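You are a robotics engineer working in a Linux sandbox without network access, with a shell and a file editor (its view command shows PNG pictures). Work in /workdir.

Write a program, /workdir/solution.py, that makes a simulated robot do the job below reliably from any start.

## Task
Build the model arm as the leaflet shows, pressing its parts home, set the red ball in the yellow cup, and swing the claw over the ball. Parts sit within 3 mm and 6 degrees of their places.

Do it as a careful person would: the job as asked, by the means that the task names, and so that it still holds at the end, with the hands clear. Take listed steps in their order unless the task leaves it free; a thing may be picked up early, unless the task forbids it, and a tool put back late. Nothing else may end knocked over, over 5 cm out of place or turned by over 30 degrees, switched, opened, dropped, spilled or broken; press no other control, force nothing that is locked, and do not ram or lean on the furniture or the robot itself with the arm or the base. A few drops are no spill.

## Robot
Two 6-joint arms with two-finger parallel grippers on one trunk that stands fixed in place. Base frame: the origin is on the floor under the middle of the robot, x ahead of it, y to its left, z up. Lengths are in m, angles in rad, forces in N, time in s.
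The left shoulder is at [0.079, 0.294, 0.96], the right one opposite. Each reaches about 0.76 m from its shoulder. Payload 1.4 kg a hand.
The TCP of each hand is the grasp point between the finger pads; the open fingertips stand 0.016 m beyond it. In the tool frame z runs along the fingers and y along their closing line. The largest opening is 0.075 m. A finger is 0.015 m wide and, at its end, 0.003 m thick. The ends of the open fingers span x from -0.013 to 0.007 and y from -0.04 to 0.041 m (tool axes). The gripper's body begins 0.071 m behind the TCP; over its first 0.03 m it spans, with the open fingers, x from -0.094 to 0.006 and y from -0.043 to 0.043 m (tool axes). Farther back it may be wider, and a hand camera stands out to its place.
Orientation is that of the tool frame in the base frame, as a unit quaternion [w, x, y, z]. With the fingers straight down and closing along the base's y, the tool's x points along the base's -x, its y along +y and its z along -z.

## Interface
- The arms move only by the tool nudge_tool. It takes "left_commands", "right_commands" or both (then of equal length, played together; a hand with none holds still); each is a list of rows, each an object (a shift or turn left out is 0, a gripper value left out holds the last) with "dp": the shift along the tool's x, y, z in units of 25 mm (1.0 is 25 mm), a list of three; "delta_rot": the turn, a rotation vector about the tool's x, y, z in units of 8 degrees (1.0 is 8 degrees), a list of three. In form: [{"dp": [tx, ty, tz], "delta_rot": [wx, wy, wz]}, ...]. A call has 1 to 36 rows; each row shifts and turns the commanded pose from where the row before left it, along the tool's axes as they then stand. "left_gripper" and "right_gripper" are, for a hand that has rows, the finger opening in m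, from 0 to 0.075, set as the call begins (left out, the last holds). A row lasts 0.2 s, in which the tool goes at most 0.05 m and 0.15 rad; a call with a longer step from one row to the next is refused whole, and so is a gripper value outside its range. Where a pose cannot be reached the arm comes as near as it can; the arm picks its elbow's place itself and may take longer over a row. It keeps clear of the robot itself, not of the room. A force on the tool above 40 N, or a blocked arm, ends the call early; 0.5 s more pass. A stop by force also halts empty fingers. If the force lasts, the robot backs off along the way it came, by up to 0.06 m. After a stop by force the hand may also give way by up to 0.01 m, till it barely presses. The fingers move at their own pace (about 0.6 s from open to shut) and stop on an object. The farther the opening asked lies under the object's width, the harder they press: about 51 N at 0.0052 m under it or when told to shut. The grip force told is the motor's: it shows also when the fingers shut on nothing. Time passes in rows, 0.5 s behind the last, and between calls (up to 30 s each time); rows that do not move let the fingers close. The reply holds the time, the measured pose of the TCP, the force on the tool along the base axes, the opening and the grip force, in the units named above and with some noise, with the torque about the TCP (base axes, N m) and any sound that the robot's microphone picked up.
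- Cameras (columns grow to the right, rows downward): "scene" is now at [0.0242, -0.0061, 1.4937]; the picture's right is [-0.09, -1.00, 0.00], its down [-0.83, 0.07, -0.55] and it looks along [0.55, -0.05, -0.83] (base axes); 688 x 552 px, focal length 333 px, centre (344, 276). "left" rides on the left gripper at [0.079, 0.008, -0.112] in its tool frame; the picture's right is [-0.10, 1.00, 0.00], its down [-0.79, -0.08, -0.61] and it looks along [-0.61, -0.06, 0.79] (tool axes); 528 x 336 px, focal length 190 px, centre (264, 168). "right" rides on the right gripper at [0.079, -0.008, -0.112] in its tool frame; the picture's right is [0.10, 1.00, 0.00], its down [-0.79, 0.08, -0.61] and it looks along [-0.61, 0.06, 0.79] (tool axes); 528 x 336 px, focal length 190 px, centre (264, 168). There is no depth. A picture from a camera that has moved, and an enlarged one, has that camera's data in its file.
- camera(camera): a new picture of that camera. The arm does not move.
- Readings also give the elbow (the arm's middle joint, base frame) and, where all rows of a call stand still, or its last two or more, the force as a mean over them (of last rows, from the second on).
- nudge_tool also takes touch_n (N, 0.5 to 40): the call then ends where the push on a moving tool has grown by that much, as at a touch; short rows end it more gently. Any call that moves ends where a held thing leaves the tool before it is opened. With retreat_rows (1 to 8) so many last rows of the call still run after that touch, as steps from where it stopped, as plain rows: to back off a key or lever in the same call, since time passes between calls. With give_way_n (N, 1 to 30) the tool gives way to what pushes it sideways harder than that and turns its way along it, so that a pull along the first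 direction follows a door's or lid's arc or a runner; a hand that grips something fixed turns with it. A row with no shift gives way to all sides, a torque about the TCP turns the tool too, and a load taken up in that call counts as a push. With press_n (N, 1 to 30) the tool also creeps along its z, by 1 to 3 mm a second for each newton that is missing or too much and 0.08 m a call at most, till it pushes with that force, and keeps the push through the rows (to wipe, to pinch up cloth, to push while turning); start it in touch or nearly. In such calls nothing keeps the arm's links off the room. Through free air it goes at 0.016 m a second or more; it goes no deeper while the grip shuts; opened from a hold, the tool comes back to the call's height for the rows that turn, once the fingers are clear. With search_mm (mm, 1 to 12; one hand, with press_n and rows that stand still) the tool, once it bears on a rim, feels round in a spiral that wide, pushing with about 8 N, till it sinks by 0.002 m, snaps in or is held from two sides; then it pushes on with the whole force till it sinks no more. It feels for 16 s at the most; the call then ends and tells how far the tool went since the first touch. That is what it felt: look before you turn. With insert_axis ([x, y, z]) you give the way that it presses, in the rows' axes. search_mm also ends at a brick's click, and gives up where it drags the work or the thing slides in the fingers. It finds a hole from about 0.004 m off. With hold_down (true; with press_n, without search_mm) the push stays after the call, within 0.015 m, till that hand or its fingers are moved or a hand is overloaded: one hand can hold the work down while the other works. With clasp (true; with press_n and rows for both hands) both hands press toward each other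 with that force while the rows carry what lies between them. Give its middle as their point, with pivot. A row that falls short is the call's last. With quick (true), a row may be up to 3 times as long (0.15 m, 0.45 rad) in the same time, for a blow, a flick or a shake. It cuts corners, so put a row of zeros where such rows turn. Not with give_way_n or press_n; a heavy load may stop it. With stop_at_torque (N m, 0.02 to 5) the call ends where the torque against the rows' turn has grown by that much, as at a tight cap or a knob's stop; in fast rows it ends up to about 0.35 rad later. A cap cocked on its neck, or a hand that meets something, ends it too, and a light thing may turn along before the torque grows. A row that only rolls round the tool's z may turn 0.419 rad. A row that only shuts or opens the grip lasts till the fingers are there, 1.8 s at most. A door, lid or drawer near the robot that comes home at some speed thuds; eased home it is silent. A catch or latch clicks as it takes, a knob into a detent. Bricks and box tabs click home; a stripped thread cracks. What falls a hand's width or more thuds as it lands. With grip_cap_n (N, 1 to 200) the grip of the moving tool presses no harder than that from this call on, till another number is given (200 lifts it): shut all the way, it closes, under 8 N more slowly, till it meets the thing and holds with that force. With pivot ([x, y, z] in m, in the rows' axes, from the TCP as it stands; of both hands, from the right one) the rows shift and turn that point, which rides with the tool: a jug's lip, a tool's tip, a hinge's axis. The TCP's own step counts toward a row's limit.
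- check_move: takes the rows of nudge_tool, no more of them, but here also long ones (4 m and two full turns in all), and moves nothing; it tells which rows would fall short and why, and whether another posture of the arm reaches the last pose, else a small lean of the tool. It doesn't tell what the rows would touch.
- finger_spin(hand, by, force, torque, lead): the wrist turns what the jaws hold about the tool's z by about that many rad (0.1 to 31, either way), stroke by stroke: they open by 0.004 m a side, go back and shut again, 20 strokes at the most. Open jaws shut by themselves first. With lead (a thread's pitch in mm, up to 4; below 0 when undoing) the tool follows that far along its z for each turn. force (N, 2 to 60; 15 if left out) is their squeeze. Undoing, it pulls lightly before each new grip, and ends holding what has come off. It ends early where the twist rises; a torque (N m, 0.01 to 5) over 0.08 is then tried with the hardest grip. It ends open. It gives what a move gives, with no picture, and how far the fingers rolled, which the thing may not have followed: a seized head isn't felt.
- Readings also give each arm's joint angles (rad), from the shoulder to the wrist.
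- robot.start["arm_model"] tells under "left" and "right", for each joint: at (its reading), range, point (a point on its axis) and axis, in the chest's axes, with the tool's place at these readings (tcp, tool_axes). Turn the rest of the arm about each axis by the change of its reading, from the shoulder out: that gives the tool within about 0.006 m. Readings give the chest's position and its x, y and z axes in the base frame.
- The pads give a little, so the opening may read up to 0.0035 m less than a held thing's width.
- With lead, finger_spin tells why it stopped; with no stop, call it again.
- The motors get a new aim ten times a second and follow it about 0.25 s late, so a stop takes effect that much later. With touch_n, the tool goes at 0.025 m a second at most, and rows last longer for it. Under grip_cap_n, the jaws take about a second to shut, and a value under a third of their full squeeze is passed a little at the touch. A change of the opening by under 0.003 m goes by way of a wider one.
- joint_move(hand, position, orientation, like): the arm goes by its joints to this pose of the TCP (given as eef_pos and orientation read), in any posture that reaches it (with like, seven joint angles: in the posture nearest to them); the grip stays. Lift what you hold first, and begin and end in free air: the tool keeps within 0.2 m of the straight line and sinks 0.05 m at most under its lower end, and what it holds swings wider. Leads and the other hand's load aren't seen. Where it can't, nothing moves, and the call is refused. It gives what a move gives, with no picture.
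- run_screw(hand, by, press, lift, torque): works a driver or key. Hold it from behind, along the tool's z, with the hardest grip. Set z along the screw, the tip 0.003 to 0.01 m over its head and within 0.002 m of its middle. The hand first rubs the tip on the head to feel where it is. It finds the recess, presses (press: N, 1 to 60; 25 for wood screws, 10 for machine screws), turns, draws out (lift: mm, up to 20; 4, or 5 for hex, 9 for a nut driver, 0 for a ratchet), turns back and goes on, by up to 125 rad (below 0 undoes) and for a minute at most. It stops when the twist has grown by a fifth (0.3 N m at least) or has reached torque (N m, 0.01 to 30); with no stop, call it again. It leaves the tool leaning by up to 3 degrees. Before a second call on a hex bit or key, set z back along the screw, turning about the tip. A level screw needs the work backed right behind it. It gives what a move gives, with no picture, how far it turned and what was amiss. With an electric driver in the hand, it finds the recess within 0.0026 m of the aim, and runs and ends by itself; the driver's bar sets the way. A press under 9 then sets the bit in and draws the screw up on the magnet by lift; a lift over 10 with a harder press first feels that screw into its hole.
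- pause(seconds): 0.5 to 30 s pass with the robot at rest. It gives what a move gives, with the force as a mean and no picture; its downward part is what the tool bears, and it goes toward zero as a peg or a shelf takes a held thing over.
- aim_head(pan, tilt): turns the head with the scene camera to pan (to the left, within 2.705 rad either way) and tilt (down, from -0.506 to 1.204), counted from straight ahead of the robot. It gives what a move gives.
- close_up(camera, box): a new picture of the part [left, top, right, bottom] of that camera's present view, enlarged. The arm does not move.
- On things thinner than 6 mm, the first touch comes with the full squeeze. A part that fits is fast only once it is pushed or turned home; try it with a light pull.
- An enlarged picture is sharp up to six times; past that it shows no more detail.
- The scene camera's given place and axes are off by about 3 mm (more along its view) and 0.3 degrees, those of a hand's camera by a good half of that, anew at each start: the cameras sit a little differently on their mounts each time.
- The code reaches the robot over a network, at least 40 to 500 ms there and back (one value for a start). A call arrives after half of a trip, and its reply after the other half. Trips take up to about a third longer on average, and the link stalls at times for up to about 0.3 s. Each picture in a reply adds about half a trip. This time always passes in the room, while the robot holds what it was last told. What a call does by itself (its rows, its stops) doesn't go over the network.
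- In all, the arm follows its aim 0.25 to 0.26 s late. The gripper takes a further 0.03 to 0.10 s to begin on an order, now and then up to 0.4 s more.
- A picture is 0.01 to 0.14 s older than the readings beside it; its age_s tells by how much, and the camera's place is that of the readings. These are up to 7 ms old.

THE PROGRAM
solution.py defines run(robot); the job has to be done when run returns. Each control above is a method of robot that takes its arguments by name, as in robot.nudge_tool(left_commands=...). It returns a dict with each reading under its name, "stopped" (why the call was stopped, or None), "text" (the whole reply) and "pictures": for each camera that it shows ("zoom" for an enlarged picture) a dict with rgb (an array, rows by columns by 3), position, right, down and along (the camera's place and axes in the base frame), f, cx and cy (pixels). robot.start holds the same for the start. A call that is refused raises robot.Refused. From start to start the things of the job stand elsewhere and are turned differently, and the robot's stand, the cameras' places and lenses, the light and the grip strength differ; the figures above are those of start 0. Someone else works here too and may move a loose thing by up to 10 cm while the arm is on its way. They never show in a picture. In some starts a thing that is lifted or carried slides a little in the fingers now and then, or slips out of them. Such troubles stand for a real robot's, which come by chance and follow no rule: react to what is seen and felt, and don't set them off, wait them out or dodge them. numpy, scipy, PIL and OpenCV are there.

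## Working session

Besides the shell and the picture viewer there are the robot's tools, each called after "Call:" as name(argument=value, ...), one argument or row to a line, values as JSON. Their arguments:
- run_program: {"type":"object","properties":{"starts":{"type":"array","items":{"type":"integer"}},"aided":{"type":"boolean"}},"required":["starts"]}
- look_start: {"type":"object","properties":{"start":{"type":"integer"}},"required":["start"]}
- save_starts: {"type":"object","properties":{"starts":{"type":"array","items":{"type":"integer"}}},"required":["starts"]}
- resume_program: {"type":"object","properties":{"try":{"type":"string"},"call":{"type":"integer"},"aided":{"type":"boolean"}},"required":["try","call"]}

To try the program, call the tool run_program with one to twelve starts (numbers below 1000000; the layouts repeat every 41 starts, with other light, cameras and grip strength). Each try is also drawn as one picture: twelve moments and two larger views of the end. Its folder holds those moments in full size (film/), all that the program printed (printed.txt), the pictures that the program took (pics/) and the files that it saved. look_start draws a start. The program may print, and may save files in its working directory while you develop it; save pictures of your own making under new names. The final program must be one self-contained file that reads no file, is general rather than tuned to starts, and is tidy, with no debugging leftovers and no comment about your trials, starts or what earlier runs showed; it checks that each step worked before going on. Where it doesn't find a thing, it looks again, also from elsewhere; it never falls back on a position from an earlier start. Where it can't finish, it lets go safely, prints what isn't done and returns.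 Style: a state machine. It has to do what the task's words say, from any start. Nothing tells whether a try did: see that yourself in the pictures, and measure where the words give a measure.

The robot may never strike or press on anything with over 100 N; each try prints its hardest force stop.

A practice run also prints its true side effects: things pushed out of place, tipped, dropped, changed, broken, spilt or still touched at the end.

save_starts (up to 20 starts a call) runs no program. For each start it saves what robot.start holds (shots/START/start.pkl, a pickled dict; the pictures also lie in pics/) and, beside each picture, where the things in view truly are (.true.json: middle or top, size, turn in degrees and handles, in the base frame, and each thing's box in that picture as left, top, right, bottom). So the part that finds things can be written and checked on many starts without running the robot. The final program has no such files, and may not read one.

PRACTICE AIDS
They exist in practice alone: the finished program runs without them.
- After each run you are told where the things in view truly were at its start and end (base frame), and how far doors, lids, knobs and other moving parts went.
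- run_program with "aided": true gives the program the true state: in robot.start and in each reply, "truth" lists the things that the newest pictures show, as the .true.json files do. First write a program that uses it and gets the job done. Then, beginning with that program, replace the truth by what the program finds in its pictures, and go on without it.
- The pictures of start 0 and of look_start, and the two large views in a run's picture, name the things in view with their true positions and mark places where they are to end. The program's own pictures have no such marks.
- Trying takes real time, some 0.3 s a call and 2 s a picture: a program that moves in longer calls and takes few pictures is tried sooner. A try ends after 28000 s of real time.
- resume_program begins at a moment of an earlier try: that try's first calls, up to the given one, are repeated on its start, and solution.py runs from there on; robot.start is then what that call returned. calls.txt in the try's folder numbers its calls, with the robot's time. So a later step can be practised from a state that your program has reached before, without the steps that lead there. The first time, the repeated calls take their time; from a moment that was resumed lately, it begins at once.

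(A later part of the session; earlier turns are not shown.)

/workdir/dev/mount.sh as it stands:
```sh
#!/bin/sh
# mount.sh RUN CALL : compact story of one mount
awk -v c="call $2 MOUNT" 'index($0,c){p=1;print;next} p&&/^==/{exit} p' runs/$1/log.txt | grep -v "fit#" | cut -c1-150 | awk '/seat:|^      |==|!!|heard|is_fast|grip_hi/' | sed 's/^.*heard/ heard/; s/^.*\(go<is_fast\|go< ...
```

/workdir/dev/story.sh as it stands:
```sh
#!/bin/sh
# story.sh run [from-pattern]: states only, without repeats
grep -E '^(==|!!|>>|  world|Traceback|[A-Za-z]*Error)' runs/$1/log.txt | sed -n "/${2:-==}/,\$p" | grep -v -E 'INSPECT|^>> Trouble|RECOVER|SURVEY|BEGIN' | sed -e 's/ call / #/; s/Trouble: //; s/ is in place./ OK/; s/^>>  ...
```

```bash
cd /workdir && cat src/c_parts.py
```

```text
# ---------------------------------------------------------------------------------------------
# The kit. Each part has its origin under the middle of its holes, and x along the boom.
# ---------------------------------------------------------------------------------------------

FLAT_VIEW = np.array([EY, EZ, EX]).T
JAW_OUTSIDE = [(9, 14.6), (25.6, 8.1), (36.8, -9.6), (36.1, -31.4), (22.7, -50.6)]
JAW_INSIDE = [(9, 2.1), (19.4, -1.9), (26.2, -13.7), (27.4, -29.8), (18.6, -49)]


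def motor(hub):
    shape = Shape()
    shape.box(-30, 30, -14, 14, 0, 15.3, "grey", 1.2)
    shape.box(-29, 29, -13.5, 13.5, 14.3, 32, "white", 3.7)
    shape.prism(ring(15, 18, 11.5), -15, 15, hub, 0.3, SIDE_VIEW)
    shape.side_marks([(15, 18)], 15, 3, "dot")
    shape.side_marks([(x, 6.8) for x in (-23, -15, -7)], 14)
    for x in (-11, 11) if hub == "orange" else ():
        shape.peg(x, 0, 32)
    return shape.done()


def controller():
    shape = Shape()
    shape.box(-24, 24, -38, 38, 0, 16.1, "grey", 1.2)
    shape.box(-24, 24, -38, 38, 16.1, 32, "white", 2.8)
    shape.mark(rectangle(-17.8, 17.8, 3.5, 29.7), 32, "grey")
    shape.mark(rectangle(-4.8, 4.8, -13.8, -4.2), 32, "orange")
    shape.mark(rectangle(-4.8, 4.8, -23.8, -18.9), 32, "grey")
    shape.mark([(8.8, -13.8), (16.9, -9), (8.8, -4.2)], 32, "silver")
    shape.mark([(-8.8, -4.2), (-16.9, -9), (-8.8, -13.8)], 32, "silver")
    return shape.done()


def strut():
    shape = Shape()
    shape.box(-24, 24, -12, 12, 0, 13, "grey", 1)
    shape.box(9, 41, -11, 11, 67.5, 75, "silver", 1)
    shape.prism([(-21.5, 10), (0.3, 10), (36.7, 68), (14.7, 68)], -10, 10, "white", 0, SIDE_VIEW)
    shape.side_marks([(-4.1 + 5.05 * i, 20.2 + 8.1 * i) for i in range(6)], 10)
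    shape.peg(17, 0, 75)
    shape.peg(33, 0, 75)
    return shape.done()


def boom():
    shape = Shape()
    shape.box(-66, 122, -10, 10, 0, 16, "white", 0.6)
    shape.box(122, 148, -22, 22, 0, 16, "orange", 0.8)
    shape.side_marks([(x, 8) for x in range(-58, 120, 10) if abs(x) > 13], 10)
    shape.peg(-50, 0, 16, 28)
    shape.peg(8.3, 0, 16)
    shape.peg(32.3, 0, 16)
    for x, y in itertools.product((129.3, 141.3), (-13, 13)):
        shape.peg(x, y, 16, radius=2.25)
    return shape.done()


def cup():
    shape = Shape()
    shape.prism(ring(0, 0, 20, 36), 0, 20, "yellow", 0.5)
    shape.mark(ring(0, 0, 15, 36), 20, "amber")
    return shape.done()


def weight():
    shape = Shape()
    shape.prism(ring(0, 0, 15, 36), 0, 11, "steel", 0.5)
    shape.mark(ring(0, 0, 4, 16), 11, "grey")
    return shape.done()


def jaw():
    shape = Shape()
    shape.box(-12, 12, -9, 9, 0, 16, "silver", 0.8)
    for x in (-6, 6):
        shape.mark(ring(x, 0, 2.8, 12), 0, "dot", side=-1)
    for i in range(4):
        shape.prism([JAW_OUTSIDE[i], JAW_INSIDE[i], JAW_INSIDE[i + 1], JAW_OUTSIDE[i + 1]], -6, 6,
                    "silver", 0, FLAT_VIEW, (0, 2) if i < 3 else (0,))
    return shape.done()


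def sphere(height, radius, colour):
    shape = Shape()
    shape.ball = radius * MM
    shape.solid([(0, 0, height)], unit(np.array([p for p in itertools.product((-1, -0.4, 0, 0.4, 1), repeat=3)
                                                 if np.abs(p).max() == 1])), radius, colour)
    return shape.done()


def base():
    shape = Shape(3)
    shape.hull(list(itertools.product((-140, 140), (-70, 70), (0, 2))), "black")
    shape.box(-150, 150, -80, 80, 2, 16, "slate", 1.5)
    for x, y in itertools.product(range(-140, 141, 10), (-74.5, 74.5)):
        shape.mark(ring(x, y, 2, 8), 16, "black")
    for x, y in ((-119, 24), (-119, -24), (8, -50), (48, -50)):
        shape.peg(x, y, 16)
    shape.peg(115.3, 0, 16, 7.6, 4.8)
    shape.prism(ring(-45, 0, 35.2, 36), 16, 22.5, "black")
    return shape.done()


def turntable():
    shape = Shape()
    shape.prism(ring(0, 0, 33, 48), -5.3, 0, "silver", 0.6)
    shape.peg(-16, 0, 0)
    shape.peg(16, 0, 0)
    shape.mark([(21, -6.5), (31.4, 0), (21, 6.5)], 0, "orange")
    return shape.done()


def board():
    """The parts board, with its origin on its floor."""
    shape = Shape(4)
    shape.hull(list(itertools.product((-192, 192), (-97, 97), (-5, 0))), "beige")
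    for side in (-1, 1):
        shape.prism(rectangle(-188, 188, side * 98.5 - 2, side * 98.5 + 2), -5, 2.7, "beige", 1.5, seams=(1, 3))
        shape.prism(rectangle(side * 193.2 - 2, side * 193.2 + 2, -93, 93), -5, 2.7, "beige", 1.5, seams=(0, 2))
    return with_stand(shape)


def with_stand(shape):
    shape.box(139.2, 164.8, 13.8, 58.2, 0, 53, "beige", 0.6)
    for x, y in itertools.product((146, 158), (23, 49)):
        shape.peg(x, y, 53, radius=2.25)
    return shape.done()


def leaflet():
    """The leaflet, with its origin at the middle of its foot. Only its lowest pictures are matched."""
    shape = Shape(6)
    sheet = rot(EX * 61 * DEG)
    shape.prism(rectangle(-210, 210, 2, 130), -4, 0, "white", 0, sheet, seams=(2,))
    shape.hull(np.array(list(itertools.product((-210, 210), (130, 300), (-4, 0)))) @ sheet.T, "white")
    shape.mark(rectangle(105.6, 197, 23, 73), 0, "black", sheet)
    for left in (-201.6, 0):
        shape.mark(rectangle(left, left + 100.8, 9, 98), 0, "white", sheet)
    return shape.done()


def finger(*pieces):
    """The finger on the tool's +y side, with its pad in the plane y = 0, as hulls of cross sections."""
    shape = Shape(3)
    for sections in pieces:
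        shape.hull([(x, y, z) for z, back, front, thick in sections for x in (back, front) for y in (0, thick)],
                   "black")
    return shape.done()


def blocks(*boxes):
    shape = Shape()
    for box in boxes:
        shape.hull(list(itertools.product(box[:2], box[2:4], box[4:])), "black")
    return shape.done()


FINGER_SECTIONS = [(16, -4, 4.5, 3), (0, -13, 6, 6), (-22, -29, 7, 12), (-45, -55, 7, 20), (-59, -86, 7, 25),
                   (-71, -88, 7, 25)]
FINGER = finger(*zip(FINGER_SECTIONS, FINGER_SECTIONS[1:]))
FINGER_HULL = finger(FINGER_SECTIONS[:2] + FINGER_SECTIONS[-2:])
PALM = blocks((-94, 6, -48, 48, -92, -64), (-88, -14, -31, 31, -135, -92), (-80, -8, -36, 36, -205, -135))
LIMB = sphere(0, 45, "black")
CAMERA = blocks((-14, 80, -12, 12, -130, -116), (66, 100, -22, 22, -138, -104))


def gripper(T, opening, fingers=FINGER_HULL):
    """The bodies of a gripper; the last one is its camera."""
    return [Body("finger", fingers, T @ pose(EY * opening / 2)),
            Body("finger", fingers, T @ pose(-EY * opening / 2, np.diag([1.0, -1, 1]))),
            Body("palm", PALM, T), Body("camera", CAMERA, T)]


class Grasp:
    """A pose of the tool in a part's frame. One that is already taken needs less margin than a planned one.

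    The part is free to be pressed onto its pegs if the grasp fits; it may swivel by play (degrees) as the pads meet it.
    """

    def __init__(self, T, width, cost, fits, taken=False, play=1.0):
        self.T, self.width, self.cost, self.fits, self.taken, self.play = T, width, cost, fits, taken, play

    def pinched(self, shape, slip=0.0):
        """From where to where along the closing line the pads meet a shape, if the tool is off by slip."""
        x, y, z = apply(inverse(self.T), shape.skin[:, :3]).T
        depth, back, front, _ = np.array(FINGER_SECTIONS[::-1]).T * MM
        radius = shape.skin[:, 3]
        met = ((z - radius < depth[-1]) & (np.abs(y) - radius < self.width / 2 + 12 * MM)
               & (x + slip + radius > np.interp(z, depth, back)) & (x + slip - radius < np.interp(z, depth, front)))
        return np.array([(y - radius)[met].min(initial=0), (y + radius)[met].max(initial=0)])

    def is_sure(self, shape):
        """Tells if the pads meet the shape where they are meant to, and nothing else before."""
        return all(np.abs(self.pinched(shape, slip)).max() < self.width / 2 + 2 * MM for slip in (-2 * MM, 2 * MM))


TILTS = (0, 10, -10, 20, -20, 30, -30, 38, -38, 44, -44, 50, -50, 60, -60)


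def grasps(centre, across, width, depth, cost=0.0, down=-EZ, most=50, fits=True, lowest=1.2):
    """Grasps about one closing line, with the fingertips depth (mm) beyond its centre but not under lowest."""
    found = []
    for side, tilt in itertools.product((1, -1), (tilt for tilt in TILTS if abs(tilt) <= most)):
        y = side * unit(np.array(across, float))
        z = rot(y * tilt * DEG) @ down
        x = np.cross(y, z)
        tip = np.array(centre) + z * depth
        tip[2] = max(tip[2], lowest + max(4.5 * x[2], -7 * x[2])) if down[2] == -1 else tip[2]
        place = (tip - 16 * z + x) * MM
        found.append(Grasp(pose(place, np.array([x, y, z]).T), width * MM, cost + (tilt / 35) ** 2, fits))
    return found


def one_sided(found):
    """A round part has no need of the same grasps from its other side."""
    return found[:len(found) // 2]


def from_below(centre, across, width, depth):
    """Grasps for a part that has fallen on its back."""
    return grasps(centre, across, width, depth, 1.5, EZ, 40, False)


def motor_grasps():
    return (grasps((-4, 0, 17), EY, 27, 12) + grasps((0, 0, 14), EX, 60, 9, 1.0)
            + grasps((-20, 0, 17), EY, 27, 9, 1.0, fits=False) + grasps((15, 0, 18), EY, 30, 9, 1.0)
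            + from_below((-8, 0, 8), EY, 28, 7))


def jaw_grasps(shape):
    """By the block or the back of the hook from outside, and across either for a jaw that lies on its side."""
    found = grasps((0, -1, 9.5), EX, 24, 6, most=60, lowest=3)
    for side in (1, -1):
        found += grasps((0, -1, 8), EZ, 16, -3, 1.0, side * EX, 44, False)
    for i in (1, 2, 3):
        outside, inside = (np.c_[[0, 0], edge[i:i + 2]] for edge in (JAW_OUTSIDE, JAW_INSIDE))
        middle = (outside.mean(0) + inside.mean(0)) / 2
        outward = np.cross(EX, unit(outside[1] - outside[0] + inside[1] - inside[0]))
        found += grasps(middle, EX, 12, 6, 2.5, -outward, 50, i == 1) if i < 3 else []
        for side in (1, -1):
            swivels = [grasps(middle, rot(EX * swivel * DEG) @ outward, 12, 6.5 - i, (0.0, 0.3, 1.2)[i - 1],
                              side * EX, 50, False) for swivel in range(-15, 16, 3)]
            for alike in zip(*swivels):
                grasp = min(alike, key=lambda grasp: np.ptp(grasp.pinched(shape)))
                span = grasp.pinched(shape)
                grasp.T, grasp.width, grasp.play = grasp.T @ pose(EY * span.mean()), np.ptp(span), 5.0
                found += [grasp] if grasp.width < 15 * MM else []
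    return found


class Kind:
    """A sort of part: its shape, its grasps, the turns that leave it the same, and the ways it can rest.

    It may be laid down in the first of these ways, as many as steady says.
    """

    def __init__(self, shape, holds=(), turns=1, ups=(EZ,), steady=1):
        self.shape, self.holds, self.steady = shape, [grasp for grasp in holds if grasp.is_sure(shape)], steady
        self.rests = [shape.resting(up) for up in ups]
        self.turns = [flat_pose(0, 0, 0, 2 * np.pi * i / turns) for i in range(turns)]
        self.outlines, self.pairs = {}, {}


FALLEN_MOTOR = [EZ, EY, -EY, (0.25, 0, 1), (-0.25, 0, 1), (0, 0.25, 1), (0, -0.25, 1), -EZ]
LYING_JAW = [(-1, -0.2, 0.01), (1, -0.2, 0.01), (0, -0.84, -0.55), (0, 0.86, 0.51)]
LEANING_JAW = [(side, y, z) for side in (-1, 1) for y, z in ((0.15, 0), (0, 0.4), (0, -0.4), (0.7, 0.3), (-0.6, -0.2))]
KINDS = {
    "base": Kind(base()), "turntable": Kind(turntable()), "leaflet": Kind(leaflet()), "board": Kind(board()),
    "ball": Kind(sphere(26, 26, "red"), one_sided(grasps((0, 0, 26), EY, 52, 11)), 18),
    "cup": Kind(cup(), one_sided(grasps((0, 0, 11), EY, 40, 8)) + one_sided(from_below((0, 0, 9), EY, 40, 6)),
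                18, [EZ, -EZ, EX]),
    "controller": Kind(controller(), grasps((0, 0, 18), EX, 48, 13) + grasps((0, 21, 18), EX, 48, 11, 0.8)
                       + grasps((0, -21, 18), EX, 48, 11, 0.8) + from_below((0, 12, 10), EX, 48, 8),
                       1, [EZ, -EZ, EX, -EX]),
    "boom": Kind(boom(), grasps((0, 0, 9), EY, 20, 6, lowest=3.5) + grasps((45, 0, 9), EY, 20, 6, fits=False)
                 + grasps((95, 0, 9), EY, 20, 6, 0.7, fits=False) + grasps((-32, 0, 9), EY, 20, 6, 1.2, fits=False),
                 1, [EZ, (0.06, 1, 0), (0.06, -1, 0)]),
    "strut": Kind(strut(), grasps((5, 0, 35), EY, 20, 12) + grasps((25, 0, 71), EX, 32, 5, 1.5, fits=False)
                  + grasps((25, 0, 70), EY, 22, 10, 0.5, fits=False), 1, [EZ, EY, -EY]),
    "orange": Kind(motor("orange"), motor_grasps(), 1, FALLEN_MOTOR[:-1]),
    "blue": Kind(motor("blue"), motor_grasps(), 1, FALLEN_MOTOR),
    "green": Kind(motor("green"), motor_grasps(), 1, FALLEN_MOTOR),
    "weight": Kind(weight(), one_sided(grasps((0, 0, 6), EY, 30, 4.5))
                   + one_sided(grasps((0, 0, 8), EY, 30, 3, 2.0)), 18, [EZ, EX]),
    "jaw": Kind(jaw(), jaw_grasps(jaw()), 1, LYING_JAW + LEANING_JAW, 2),
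}
BOOM_PUSHES = [grasp for x in (100, 82) for lean in np.array([0, 18, -18, 32, -32, 44, -44]) * DEG
               for grasp in grasps((x, 0, 8), rot(EX * lean) @ EY, 20 * np.cos(lean) + 16 * abs(np.sin(lean)),
                                   5 + 10 * abs(lean), (lean / 0.6) ** 2, rot(EX * lean) @ -EZ, 44)]
STAND = with_stand(Shape())
STAND_SEATS = [flat_pose(152 * MM, 49 * MM, 53 * MM), flat_pose(152 * MM, 23 * MM, 53 * MM, np.pi)]


class Step:
    """A part's place in the model: the thing that carries it and its pose there (mm, degrees).

    It goes down its pegs by travel, pressed with force at most. Some parts snap home, the others just sit.
    """

    def __init__(self, name, kind, parent, x, y, z, yaw=0, travel=10, force=14.0, snaps=True):
        self.name, self.kind, self.parent, self.force, self.snaps = name, kind, parent, force, snaps
        self.seat, self.travel = flat_pose(x * MM, y * MM, z * MM, yaw * DEG), travel * MM


TURNTABLE_AXIS = flat_pose(-45 * MM, 0, 27.8 * MM)
STEPS = [
    Step("cup", "cup", "base", 115.3, 0, 16, travel=9),
    Step("blue motor", "blue", "base", 28, -50, 16),
    Step("controller", "controller", "base", -119, 0, 16),
    Step("orange motor", "orange", "turntable", 0, 0, 0),
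    Step("strut", "strut", "orange motor", 0, 0, 32),
    Step("boom", "boom", "strut", 25, 0, 75),
    Step("lower counterweight", "weight", "boom", -50, 0, 16.3, travel=27.7, force=4.0, snaps=False),
    Step("upper counterweight", "weight", "boom", -50, 0, 27.4, travel=16.6, force=4.0, snaps=False),
    Step("green motor", "green", "boom", 20.3, 0, 16),
    Step("left jaw", "jaw", "boom", 135.3, 13, 16, force=6.0, snaps=False),
    Step("right jaw", "jaw", "boom", 135.3, -13, 16, 180, force=6.0, snaps=False),
    Step("ball", "ball", "cup", 0, 0, 15.2, travel=5, force=2.0, snaps=False),
]
```

```bash
cd /workdir && W=330 dev/mount.sh 023_start0 454;  W=330 dev/mount.sh 023_start0 540; W=330 dev/mount.sh 023_start0 648; dev/story.sh 023_start0 "call 382"
```

```text
== 807 call 454 MOUNT jaw R(597,-291,151)t39/g42 c0.3 route 0.3; 
 OFF [1.4 -6.6 52.6 | -1.5 -1.0 -1.3] grip [1.2 -0.5 -0.9 | -0.5 -1.0 -0.0]; 
 OFF [-0.1 -1.8 15.0 | 0.1 -0.4 -0.1] grip [1.3 -0.6 -1.0 | -0.6 -0.6 -0.2]; 
 OFF [0.3 -0.8 16.1 | 0.2 -0.4 0.2] grip [1.4 -0.5 -1.1 | -0.9 -0.6 -0.2]; l1.0  [ 0.5 1.2 11.3]; l3.0  [ 0.5 0. 11.6]; w1.2  [ 2.7 1.9 11.5]; w2.4  [ 2.6 2.6 11.4]; 
 OFF [1.5 1.5 10.5 | 0.8 -0.8 -0.0] grip [1.3 -0.5 -0.9 | -0.6 -0.6 -0.2]; 
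 OFF [1.2 1.2 18.3 | 0.6 -0.5 -0.3] grip [1.3 -0.5 -1.1 | -0.9 -0.7 -0.2]; l1.0  [ 0.9 0.4 10.4]; l3.0  [ 0.9 -0.1 10.4]; w1.2  [ 2.4 1.3 10.5]; w2.4  [ 2.2 0.8 10.5]; 
 OFF [1.5 1.4 10.0 | 0.6 -0.8 0.4] grip [1.3 -0.5 -0.9 | -0.6 -0.6 -0.2]; 
 OFF [1.9 1.0 15.9 | 0.5 -0.6 0.3] grip [1.3 -0.5 -1.2 | -0.9 -0.6 -0.1]; l1.0  [0.4 0.5 9.8]; l3.0  [0.3 0.6 9.8]; w1.2  [2. 1.9 9.8]; w2.4  [ 1.1 -0.1 9.8]; 
 OFF [2.3 1.1 9.6 | 0.4 -0.6 0.4] grip [1.4 -0.6 -1.0 | -0.7 -0.5 -0.1]; 
 OFF [3.0 0.7 19.8 | 0.4 -0.9 0.4] grip [1.4 -0.6 -1.2 | -0.8 -0.5 -0.2]; 
 OFF [-0.4 0.1 18.0 | 0.4 -0.1 0.1] grip [1.3 -0.6 -1.1 | -0.8 -0.6 -0.1]; l1.0  [ 0.4 -0.3 9.1]; l3.0  [0.5 0.1 9.2]; w1.2  [1.3 2. 8.8]; w2.4  [0.3 1. 8.8]; 
 OFF [-1.1 0.6 9.2 | 0.1 -0.3 0.5] grip [1.3 -0.4 -1.0 | -0.7 -0.6 -0.2]; 
 OFF [-3.2 0.1 15.8 | 0.4 0.5 0.2] grip [1.4 -0.5 -1.1 | -0.9 -0.5 -0.2]; 
 OFF [0.9 2.1 18.4 | 0.9 -0.6 0.4] grip [1.3 -0.6 -1.2 | -0.8 -0.6 -0.1]; l1.0  [1.2 0.3 9.3]; l3.0  [ 1.1 -0.1 9.4]; w1.2  [1.1 0.8 9. ]; w2.4  [1.3 1.2 9. ]; 
 OFF [1.4 2.7 8.9 | 0.2 -0.4 0.5] grip [1.3 -0.5 -1.0 | -0.7 -0.5 -0.1]; 
 OFF [-0.1 1.8 15.4 | 0.4 0.0 0.1] grip [1.3 -0.4 -1.0 | -0.8 -0.5 -0.1]; 
 OFF [0.4 -1.7 15.2 | -0.6 -0.3 0.2] grip [1.3 -0.6 -1.0 | -0.6 -0.4 -0.2]; l1.0  [-0.2 1.2 9. ]; l3.0  [-0.2 -0.1 8.9]; w1.2  [ 1. -0.1 8.8]; w2.4  [ 0.2 -0.5 8.7]; 
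 OFF [-0.1 -1.3 8.9 | 0.1 -0.5 0.3] grip [1.3 -0.6 -1.1 | -0.6 -0.5 -0.1];!! Trouble: the right jaw does not go home;

== 942 call 540 MOUNT jaw R(605,-287,151)t39/g42 c0.4 route 3.4; 
 OFF [4.1 -2.2 55.2 | -0.8 -0.3 -1.3] grip [1.2 -0.5 -1.0 | -1.0 -0.8 -0.1]; 
 OFF [-1.0 1.3 11.9 | 0.8 0.0 -0.0] grip [1.4 -0.5 -1.0 | -0.7 -0.4 -0.2]; 
 OFF [0.6 -1.5 18.7 | -0.2 -1.2 -0.1] grip [1.3 -0.6 -1.0 | -0.7 -0.4 -0.2]; l1.0  [ 0.7 0.1 11. ]; l3.0  [ 0.6 0.3 11. ]; w1.2  [ 4.2 1.6 10.9]; w2.4  [ 4.4 1.6 10.9]; 
 OFF [2.2 2.0 9.5 | 1.1 -1.0 0.0] grip [1.4 -0.5 -1.1 | -0.7 -0.4 -0.1]; 
 OFF [1.5 1.6 15.4 | 0.9 -1.0 -0.1] grip [1.3 -0.6 -1.2 | -0.8 -0.5 -0.1]; 
 OFF [1.0 0.1 14.6 | 0.5 -0.6 -0.3] grip [1.4 -0.4 -1.1 | -0.9 -0.3 -0.2]; l1.0  [0.2 0.5 8.8]; l3.0  [0.1 0.1 8.8]; w1.2  [1.8 1.4 8.9]; w2.4  [2.2 2.9 8.7]; 
 OFF [1.4 2.0 8.3 | 0.6 -0.7 0.4] grip [1.3 -0.4 -0.9 | -0.7 -0.3 -0.2]; 
 OFF [0.9 1.4 16.4 | 0.6 -0.7 0.2] grip [1.3 -0.5 -1.2 | -0.8 -0.4 -0.2]; 
 OFF [1.8 0.0 15.4 | 0.3 -1.0 -0.2] grip [1.4 -0.5 -1.0 | -0.7 -0.4 -0.2]; l1.0  [-0.2 -0. 8. ]; l3.0  [-0. -0.3 8. ]; w1.2  [1.2 0.7 8. ]; w2.4  [2.6 0.9 7.9]; 
 OFF [2.7 2.4 7.4 | 0.3 -0.6 0.6] grip [1.4 -0.5 -1.0 | -0.7 -0.3 -0.1]; 
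 OFF [3.0 3.2 12.8 | 0.5 -0.6 0.7] grip [1.3 -0.5 -1.0 | -0.6 -0.3 -0.2]; 
 OFF [-1.6 -1.6 13.1 | -0.8 0.6 0.1] grip [1.4 -0.5 -1.0 | -0.8 -0.3 -0.2]; l1.0  [-0.3 -1.5 0.4]; p2  [-2.8 1.5 -4.3]; p2  [-2.3 1.3 -3.9]; p4  [-3.2 0.8 -4.1]; p6  [-3.7 -0. -4.3]; heard: thud'];

== 1160 call 648 MOUNT jaw R(647,-247,151)t59/g30 c0.4 route 0.4; 
 OFF [-1.5 1.5 52.9 | -0.5 0.3 -0.6] grip [1.5 0.1 -1.1 | -0.5 0.6 -0.2]; 
 OFF [-1.1 0.4 15.4 | -0.3 -0.6 -0.6] grip [1.5 -0.2 -1.6 | -0.2 0.1 0.2]; 
 OFF [0.7 -0.3 15.7 | -0.5 -1.1 0.1] grip [1.6 -0.0 -1.6 | -0.0 0.5 -0.1]; l1.0  [-0.1 1.2 11.3]; l3.0  [-0.2 2. 11.5]; w1.2  [ 1.2 1.7 11.4]; w2.4  [-2.3 -2.4 0.2]; p2  [-1.3 -2.4 0. ]; p4  [-0.4 -2.5 0.5]; p6  [-0.5 -1.8 0.1];

== 666 #382 MOUNT jaw R(622,-274,151)t45/g42 c0.2 route 0.2
   ok left jaw OK
== 692 #401 PICK jaw L(421,55,11)t19/g34 c0.1 route 10.4
!! the jaw does not show as it was seen
  world leaf(730,70,131) boar(545,183,33) ball(515,-408,26) jaw(437,35,12) missing [] swing 29.9
== 726 #418 EXAMINE  
  world leaf(730,70,131) boar(545,183,33) ball(515,-408,26) jaw(435,33,10) missing [] swing 29.9
== 740 #424 PICK jaw L(427,54,9)t14/g29 c0.3 route 8.5
== 770 #435 HAND_OVER jaw L(483,70,160)t20/g23 c0.0 R(483,70,160)t86/g42 c0.0 route 8.5
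== 807 #454 MOUNT jaw R(597,-291,151)t39/g42 c0.3 route 0.3
!! the right jaw does not go home
  world leaf(730,70,131) boar(545,183,33) ball(515,-408,26) missing [] swing 33.1
== 942 #540 MOUNT jaw R(605,-287,151)t39/g42 c0.4 route 3.4
!! the right jaw does not show on its seat
  world leaf(730,70,131) boar(545,183,33) ball(515,-408,26) jaw(553,-340,25) missing [] swing 38.2
== 1061 #618 SWING  R(534,-170,135)t27/g42 c0.1 route 5.6
== 1127 #636 PICK jaw R(571,-325,27)t13/g30 c2.4 route 5.3
== 1160 #648 MOUNT jaw R(647,-247,151)t59/g30 c0.4 route 0.4
   ok right jaw OK
== 1193 #667 PICK ball R(515,-408,-0)t10/g70 c0.0 route 0.1
== 1212 #678 MOUNT ball R(530,-312,31)t10/g70 c0.0 route 0.0
   ok ball OK
== 1227 #689 SWING  R(538,-165,135)t27/g42 c0.1 route 0.8
== 1267 #709 VERIFY  
   ok model is built, and the claw stands 0.7 degrees off the cup.
  world leaf(730,70,131) boar(545,183,33) missing [] swing -0.7
>> calls 720, time 1273, cpu 258
```

```bash
cd /workdir && sed -n 795,870p runs/023_start0/log.txt | cut -c1-210; cat dev/show.py
```

```text
== 807 call 454 MOUNT jaw R(597,-291,151)t39/g42 c0.3 route 0.3
   816 r travel<hover<fit_part n30 at [ 590.6 -293.3  957.3] miss [0.9 -0.4 2.1 | 0.8 0.1 -0.4] w23.4 F [-2.1, 0.4, -0.8] 
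     fit#117/361 find_load jaw [0.3 -1.3 0.3 | -0.7 -0.7 0.0] m0.71 n123
     fit#117/362 find_self 5 [0.8 4.7 -2.4 | 0.2 0.0 0.4] m0.83 n235
     fit#117/363 find_model 8 [-0.0 0.0 -0.0 | -0.0 -0.0 -1.8] m0.18 n695
     fit#117/364 find_seat boom [-3.4 1.7 0.0 | 0.1 -0.1 0.9] m0.67 n299
    seat: part is off [1.4 -6.6 52.6 | -1.5 -1.0 -1.3] swing 29.9 grip [1.2 -0.5 -0.9 | -0.5 -1.0 -0.0]
   819 r go<align<fit_part n8 at [ 588.2 -292.4  922.1] miss [0.8 0.8 1.0 | 0.1 -0.1 0.1] w23.4 F [2.6, -1.9, -0.1] 
     fit#118/365 find_load jaw [0.3 -1.4 0.3 | -0.4 -0.5 0.2] m0.90 n124
     fit#118/366 find_self 5 [0.0 2.3 -0.4 | -0.1 0.0 0.2] m0.85 n288
     fit#118/367 find_model 8 [-0.0 0.0 0.0 | -0.0 -0.0 -2.0] m0.17 n532
     fit#118/368 find_seat boom [-3.7 0.4 0.5 | 0.1 -0.0 1.0] m0.69 n268
    seat: part is off [-0.1 -1.8 15.0 | 0.1 -0.4 -0.1] swing 29.9 grip [1.3 -0.6 -1.0 | -0.6 -0.6 -0.2]
   821 r line_up<align<fit_part n3 at [ 589.5 -293.5  923.7] miss [-0.7 0.4 -0.4 | 0.2 0.1 0.1] w23.4 F [-0.3, 0.1, -0.7] 
   822 r line_up<align<fit_part n3 at [ 589.4 -293.1  923.7] miss [-0.2 0.0 -0.1 | 0.1 0.2 -0.3] w23.4 F [-0.6, 0.4, -1.3] 
   823 r line_up<align<fit_part n3 at [ 587.8 -292.4  923.2] miss [1.1 -0.7 0.3 | -0.0 -0.1 -0.0] w23.4 F [1.1, -1.1, -0.2] 
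   825 r line_up<align<fit_part n3 at [ 588.6 -292.6  923.4] miss [0.2 -0.3 0.1 | -0.2 -0.2 0.1] w23.4 F [1.9, -1.2, -0.1] 
   826 r line_up<align<fit_part n3 at [ 588.7 -292.7  923.6] miss [-0.1 -0.4 -0.2 | -0.1 0.0 0.0] w23.4 F [-0.3, -0.2, -0.3] 
     fit#119/369 find_load jaw [0.4 -1.4 0.5 | -0.6 -0.2 0.2] m0.85 n124
     fit#119/370 find_self 5 [0.2 1.1 -0.0 | -0.0 0.0 -0.0] m0.85 n265
     fit#119/371 find_model 8 [-0.0 0.0 0.0 | -0.0 -0.0 -1.4] m0.17 n458
     fit#119/372 find_seat boom [-3.6 0.4 0.6 | 0.2 -0.0 1.0] m0.66 n268
    seat: part is off [0.3 -0.8 16.1 | 0.2 -0.4 0.2] swing 29.9 grip [1.4 -0.5 -1.1 | -0.9 -0.6 -0.2]
   828 r line_up<align<fit_part n3 at [ 588.4 -293.5  923.7] miss [0.1 0.4 -0.0 | -0.1 0.0 -0.1] w23.4 F [1.2, -0.4, 0.3] 
   829 r line_up<align<fit_part n3 at [ 589.  -293.2  924.2] miss [-0.1 -0.0 -0.1 | 0.1 0.1 -0.1] w23.4 F [-0.2, -0.5, -0.7] 
   830 r lean<find_pegs<fit_part n2 at [ 588.9 -291.9  918.8]  w23.4 F [-2.7, 0.0, 2.8] 
      lean 1.0 N part-point [ 0.5  1.2 11.3]
   832 r lean<find_pegs<fit_part n2 at [ 588.9 -293.1  919.2]  w23.4 F [-0.9, -0.1, 5.1] 
      lean 3.0 N part-point [ 0.5  0.  11.6]
   836 r wiggle<find_pegs<fit_part n18 at [ 590.8 -291.   918.9]  w23.4 F [1.5, 0.5, 3.3] 
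      wiggle 1.2 N part-point [ 2.7  1.9 11.5]
   840 r wiggle<find_pegs<fit_part n18 at [ 590.7 -290.4  918.9]  w23.4 F [3.4, -0.7, 5.1] 
      wiggle 2.4 N part-point [ 2.6  2.6 11.4]
   841 r relax<fit_part<mount n1 at [ 590.7 -290.   918.3]  w23.4 F [2.8, -0.9, 0.5] 
     fit#120/373 find_load jaw [0.4 -1.4 0.3 | -0.4 -0.4 0.2] m0.88 n124
     fit#120/374 find_self 5 [-0.4 1.6 -0.2 | 0.0 0.1 0.2] m0.88 n255
     fit#120/375 find_model 8 [0.0 0.0 0.0 | -0.0 -0.0 -0.7] m0.18 n433
     fit#120/376 find_seat boom [-2.2 0.5 0.9 | -0.1 -0.1 1.3] m0.68 n257
    seat: part is off [1.5 1.5 10.5 | 0.8 -0.8 -0.0] swing 29.9 grip [1.3 -0.5 -0.9 | -0.6 -0.6 -0.2]
   843 r go<fit_part<mount n5 at [ 591.2 -291.5  926.5] miss [-0.1 0.0 -2.5 | -0.0 -0.0 -0.0] w23.4 F [3.1, -0.5, 1.1] 
     fit#121/377 find_load jaw [0.4 -1.3 0.5 | -0.7 -0.2 0.2] m0.86 n125
     fit#121/378 find_self 5 [0.5 0.3 -0.2 | -0.0 -0.1 0.0] m0.85 n243
     fit#121/379 find_model 8 [0.0 -0.0 0.0 | -0.0 -0.0 -0.5] m0.16 n435
     fit#121/380 find_seat boom [-2.3 0.5 1.6 | -0.2 -0.1 1.4] m0.64 n267
    seat: part is off [1.2 1.2 18.3 | 0.6 -0.5 -0.3] swing 29.9 grip [1.3 -0.5 -1.1 | -0.9 -0.7 -0.2]
   845 r line_up<align<fit_part n3 at [ 590.7 -293.   926.5] miss [0.0 0.1 -0.1 | -0.0 -0.0 0.0] w23.4 F [1.7, -0.1, -0.4] 
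   846 r lean<find_pegs<fit_part n2 at [ 590.7 -292.5  918.9]  w23.4 F [-2.9, -0.7, 3.2] 
      lean 1.0 N part-point [ 0.9  0.4 10.4]
   847 r lean<find_pegs<fit_part n2 at [ 590.6 -293.   918.9]  w23.4 F [-0.8, 0.3, 4.3] 
      lean 3.0 N part-point [ 0.9 -0.1 10.4]
   852 r wiggle<find_pegs<fit_part n18 at [ 591.8 -291.5  919. ]  w23.4 F [2.0, 0.2, 4.0] 
      wiggle 1.2 N part-point [ 2.4  1.3 10.5]
   856 r wiggle<find_pegs<fit_part n18 at [ 591.6 -292.2  918.9]  w23.4 F [2.8, -0.2, 3.6] 
      wiggle 2.4 N part-point [ 2.2  0.8 10.5]
   857 r relax<fit_part<mount n1 at [ 591.7 -292.3  918.4]  w23.4 F [0.2, 0.7, 0.2] 
     fit#122/381 find_load jaw [0.4 -1.4 0.3 | -0.4 -0.4 0.2] m0.83 n124
     fit#122/382 find_self 5 [0.0 -0.5 -0.2 | -0.1 0.1 -0.2] m0.82 n288
     fit#122/383 find_model 8 [-0.0 0.0 0.0 | -0.0 -0.0 -0.3] m0.19 n473
     fit#122/384 find_seat boom [-1.5 0.2 1.6 | -0.2 -0.2 1.5] m0.68 n265
    seat: part is off [1.5 1.4 10.0 | 0.6 -0.8 0.4] swing 29.9 grip [1.3 -0.5 -0.9 | -0.6 -0.6 -0.2]
   859 r go<fit_part<mount n5 at [ 592.1 -291.   924.9] miss [-0.5 -0.9 -0.2 | -0.1 0.0 -0.2] w23.4 F [3.0, -1.0, 0.9] 
     fit#123/385 find_load jaw [0.4 -1.4 0.5 | -0.6 -0.2 0.1] m0.84 n124
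     fit#123/386 find_self 5 [-0.2 1.0 0.2 | 0.1 0.0 0.1] m0.87 n235
     fit#123/387 find_model 8 [-0.0 0.0 0.0 | -0.0 -0.0 -0.1] m0.16 n428
     fit#123/388 find_seat boom [-1.3 0.5 1.9 | -0.3 -0.3 1.6] m0.63 n269
    seat: part is off [1.9 1.0 15.9 | 0.5 -0.6 0.3] swing 29.9 grip [1.3 -0.5 -1.2 | -0.9 -0.6 -0.1]
   861 r line_up<align<fit_part n3 at [ 592.4 -292.7  924.5] miss [0.0 -0.2 -0.0 | 0.1 0.1 0.0] w23.4 F [1.9, -0.5, 0.1] 
   862 r lean<find_pegs<fit_part n2 at [ 592.5 -292.3  918.6]  w23.4 F [-5.3, 1.3, 1.7] 
      lean 1.0 N part-point [0.4 0.5 9.8]
   863 r lean<find_pegs<fit_part n2 at [ 592.4 -292.2  918.6]  w23.4 F [-1.3, -0.2, 4.2] 
      lean 3.0 N part-point [0.3 0.6 9.8]
   868 r wiggle<find_pegs<fit_part n18 at [ 594.  -290.9  918.6]  w23.4 F [2.3, -0.3, 4.5] 
      wiggle 1.2 N part-point [2.  1.9 9.8]
   872 r wiggle<find_pegs<fit_part n18 at [ 593.1 -292.9  918.6]  w23.4 F [1.4, 0.1, 3.1] 
      wiggle 2.4 N part-point [ 1.1 -0.1  9.8]
   873 r relax<fit_part<mount n1 at [ 593.1 -293.7  918.4]  w23.4 F [1.7, -1.2, 1.3] 
exec(open('dev/vis.py').read())
SH={k:v.shape for k,v in KINDS.items()}
def rec(run):
    r=pickle.load(open('runs/%s/rec.pkl'%run,'rb')); return r
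def view_of(run,R,no,T=None):
    p=[p for p in R[1] if p[0]==no][0]; im=cv2.imread('runs/%s/v%03d.jpg'%(run,no))[:,:,::-1].copy()
    v=View(dict(rgb=im,position=(0,0,0),right=EX,down=EY,along=EZ,f=p[5],cx=p[6][0]+.5,cy=p[6][1]+.5)); v.T=T; v.pic=p; return v
def bodies_of(l): return [Body(n,SH[n],T) for n,T in l if n in SH]
def blinds_of(v): return gripper(v.T@inverse(v.pic[4]),v.pic[7],FINGER)[:3]
def show(run,R,no,k=None,s=2,edges=True):
    rs=[r for r in R[0] if r[0]==no] if k is None else [R[0][k]]
    r=rs[-1]; v=view_of(run,R,r[0],r[1]); b=bodies_of(r[2]+r[3])
    im=draw(v,b,blinds_of(v),s=s) if edges else cv2.resize(v.rgb[:,:,::-1],None,fx=s,fy=s,interpolation=cv2.INTER_CUBIC)
    cv2.putText(im,str(r[0]),(5,25),0,.8,(0,255,255),2); return im
if __name__=='__main__':
    run=sys.argv[1]; R=rec(run); s=float(os.environ.get('S',1.5)); ims=[]
    for a in sys.argv[2:]:
        e=not a.endswith('r'); a=a.rstrip('r'); ims.append(show(run,R,None,int(a[1:]),s,e) if a[0]=='/' else show(run,R,int(a),None,s,e))
    n=int(os.environ.get('C',2))
    while len(ims)%n: ims.append(ims[0]*0)
    cv2.imwrite('/tmp/m.png',np.vstack([np.hstack(ims[i:i+n]) for i in range(0,len(ims),n)]))
```

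```bash
cd /workdir && C=2 S=1.6 python3 dev/show.py 023_start0 118r /367 /368 123
```

```text
(no output)
```

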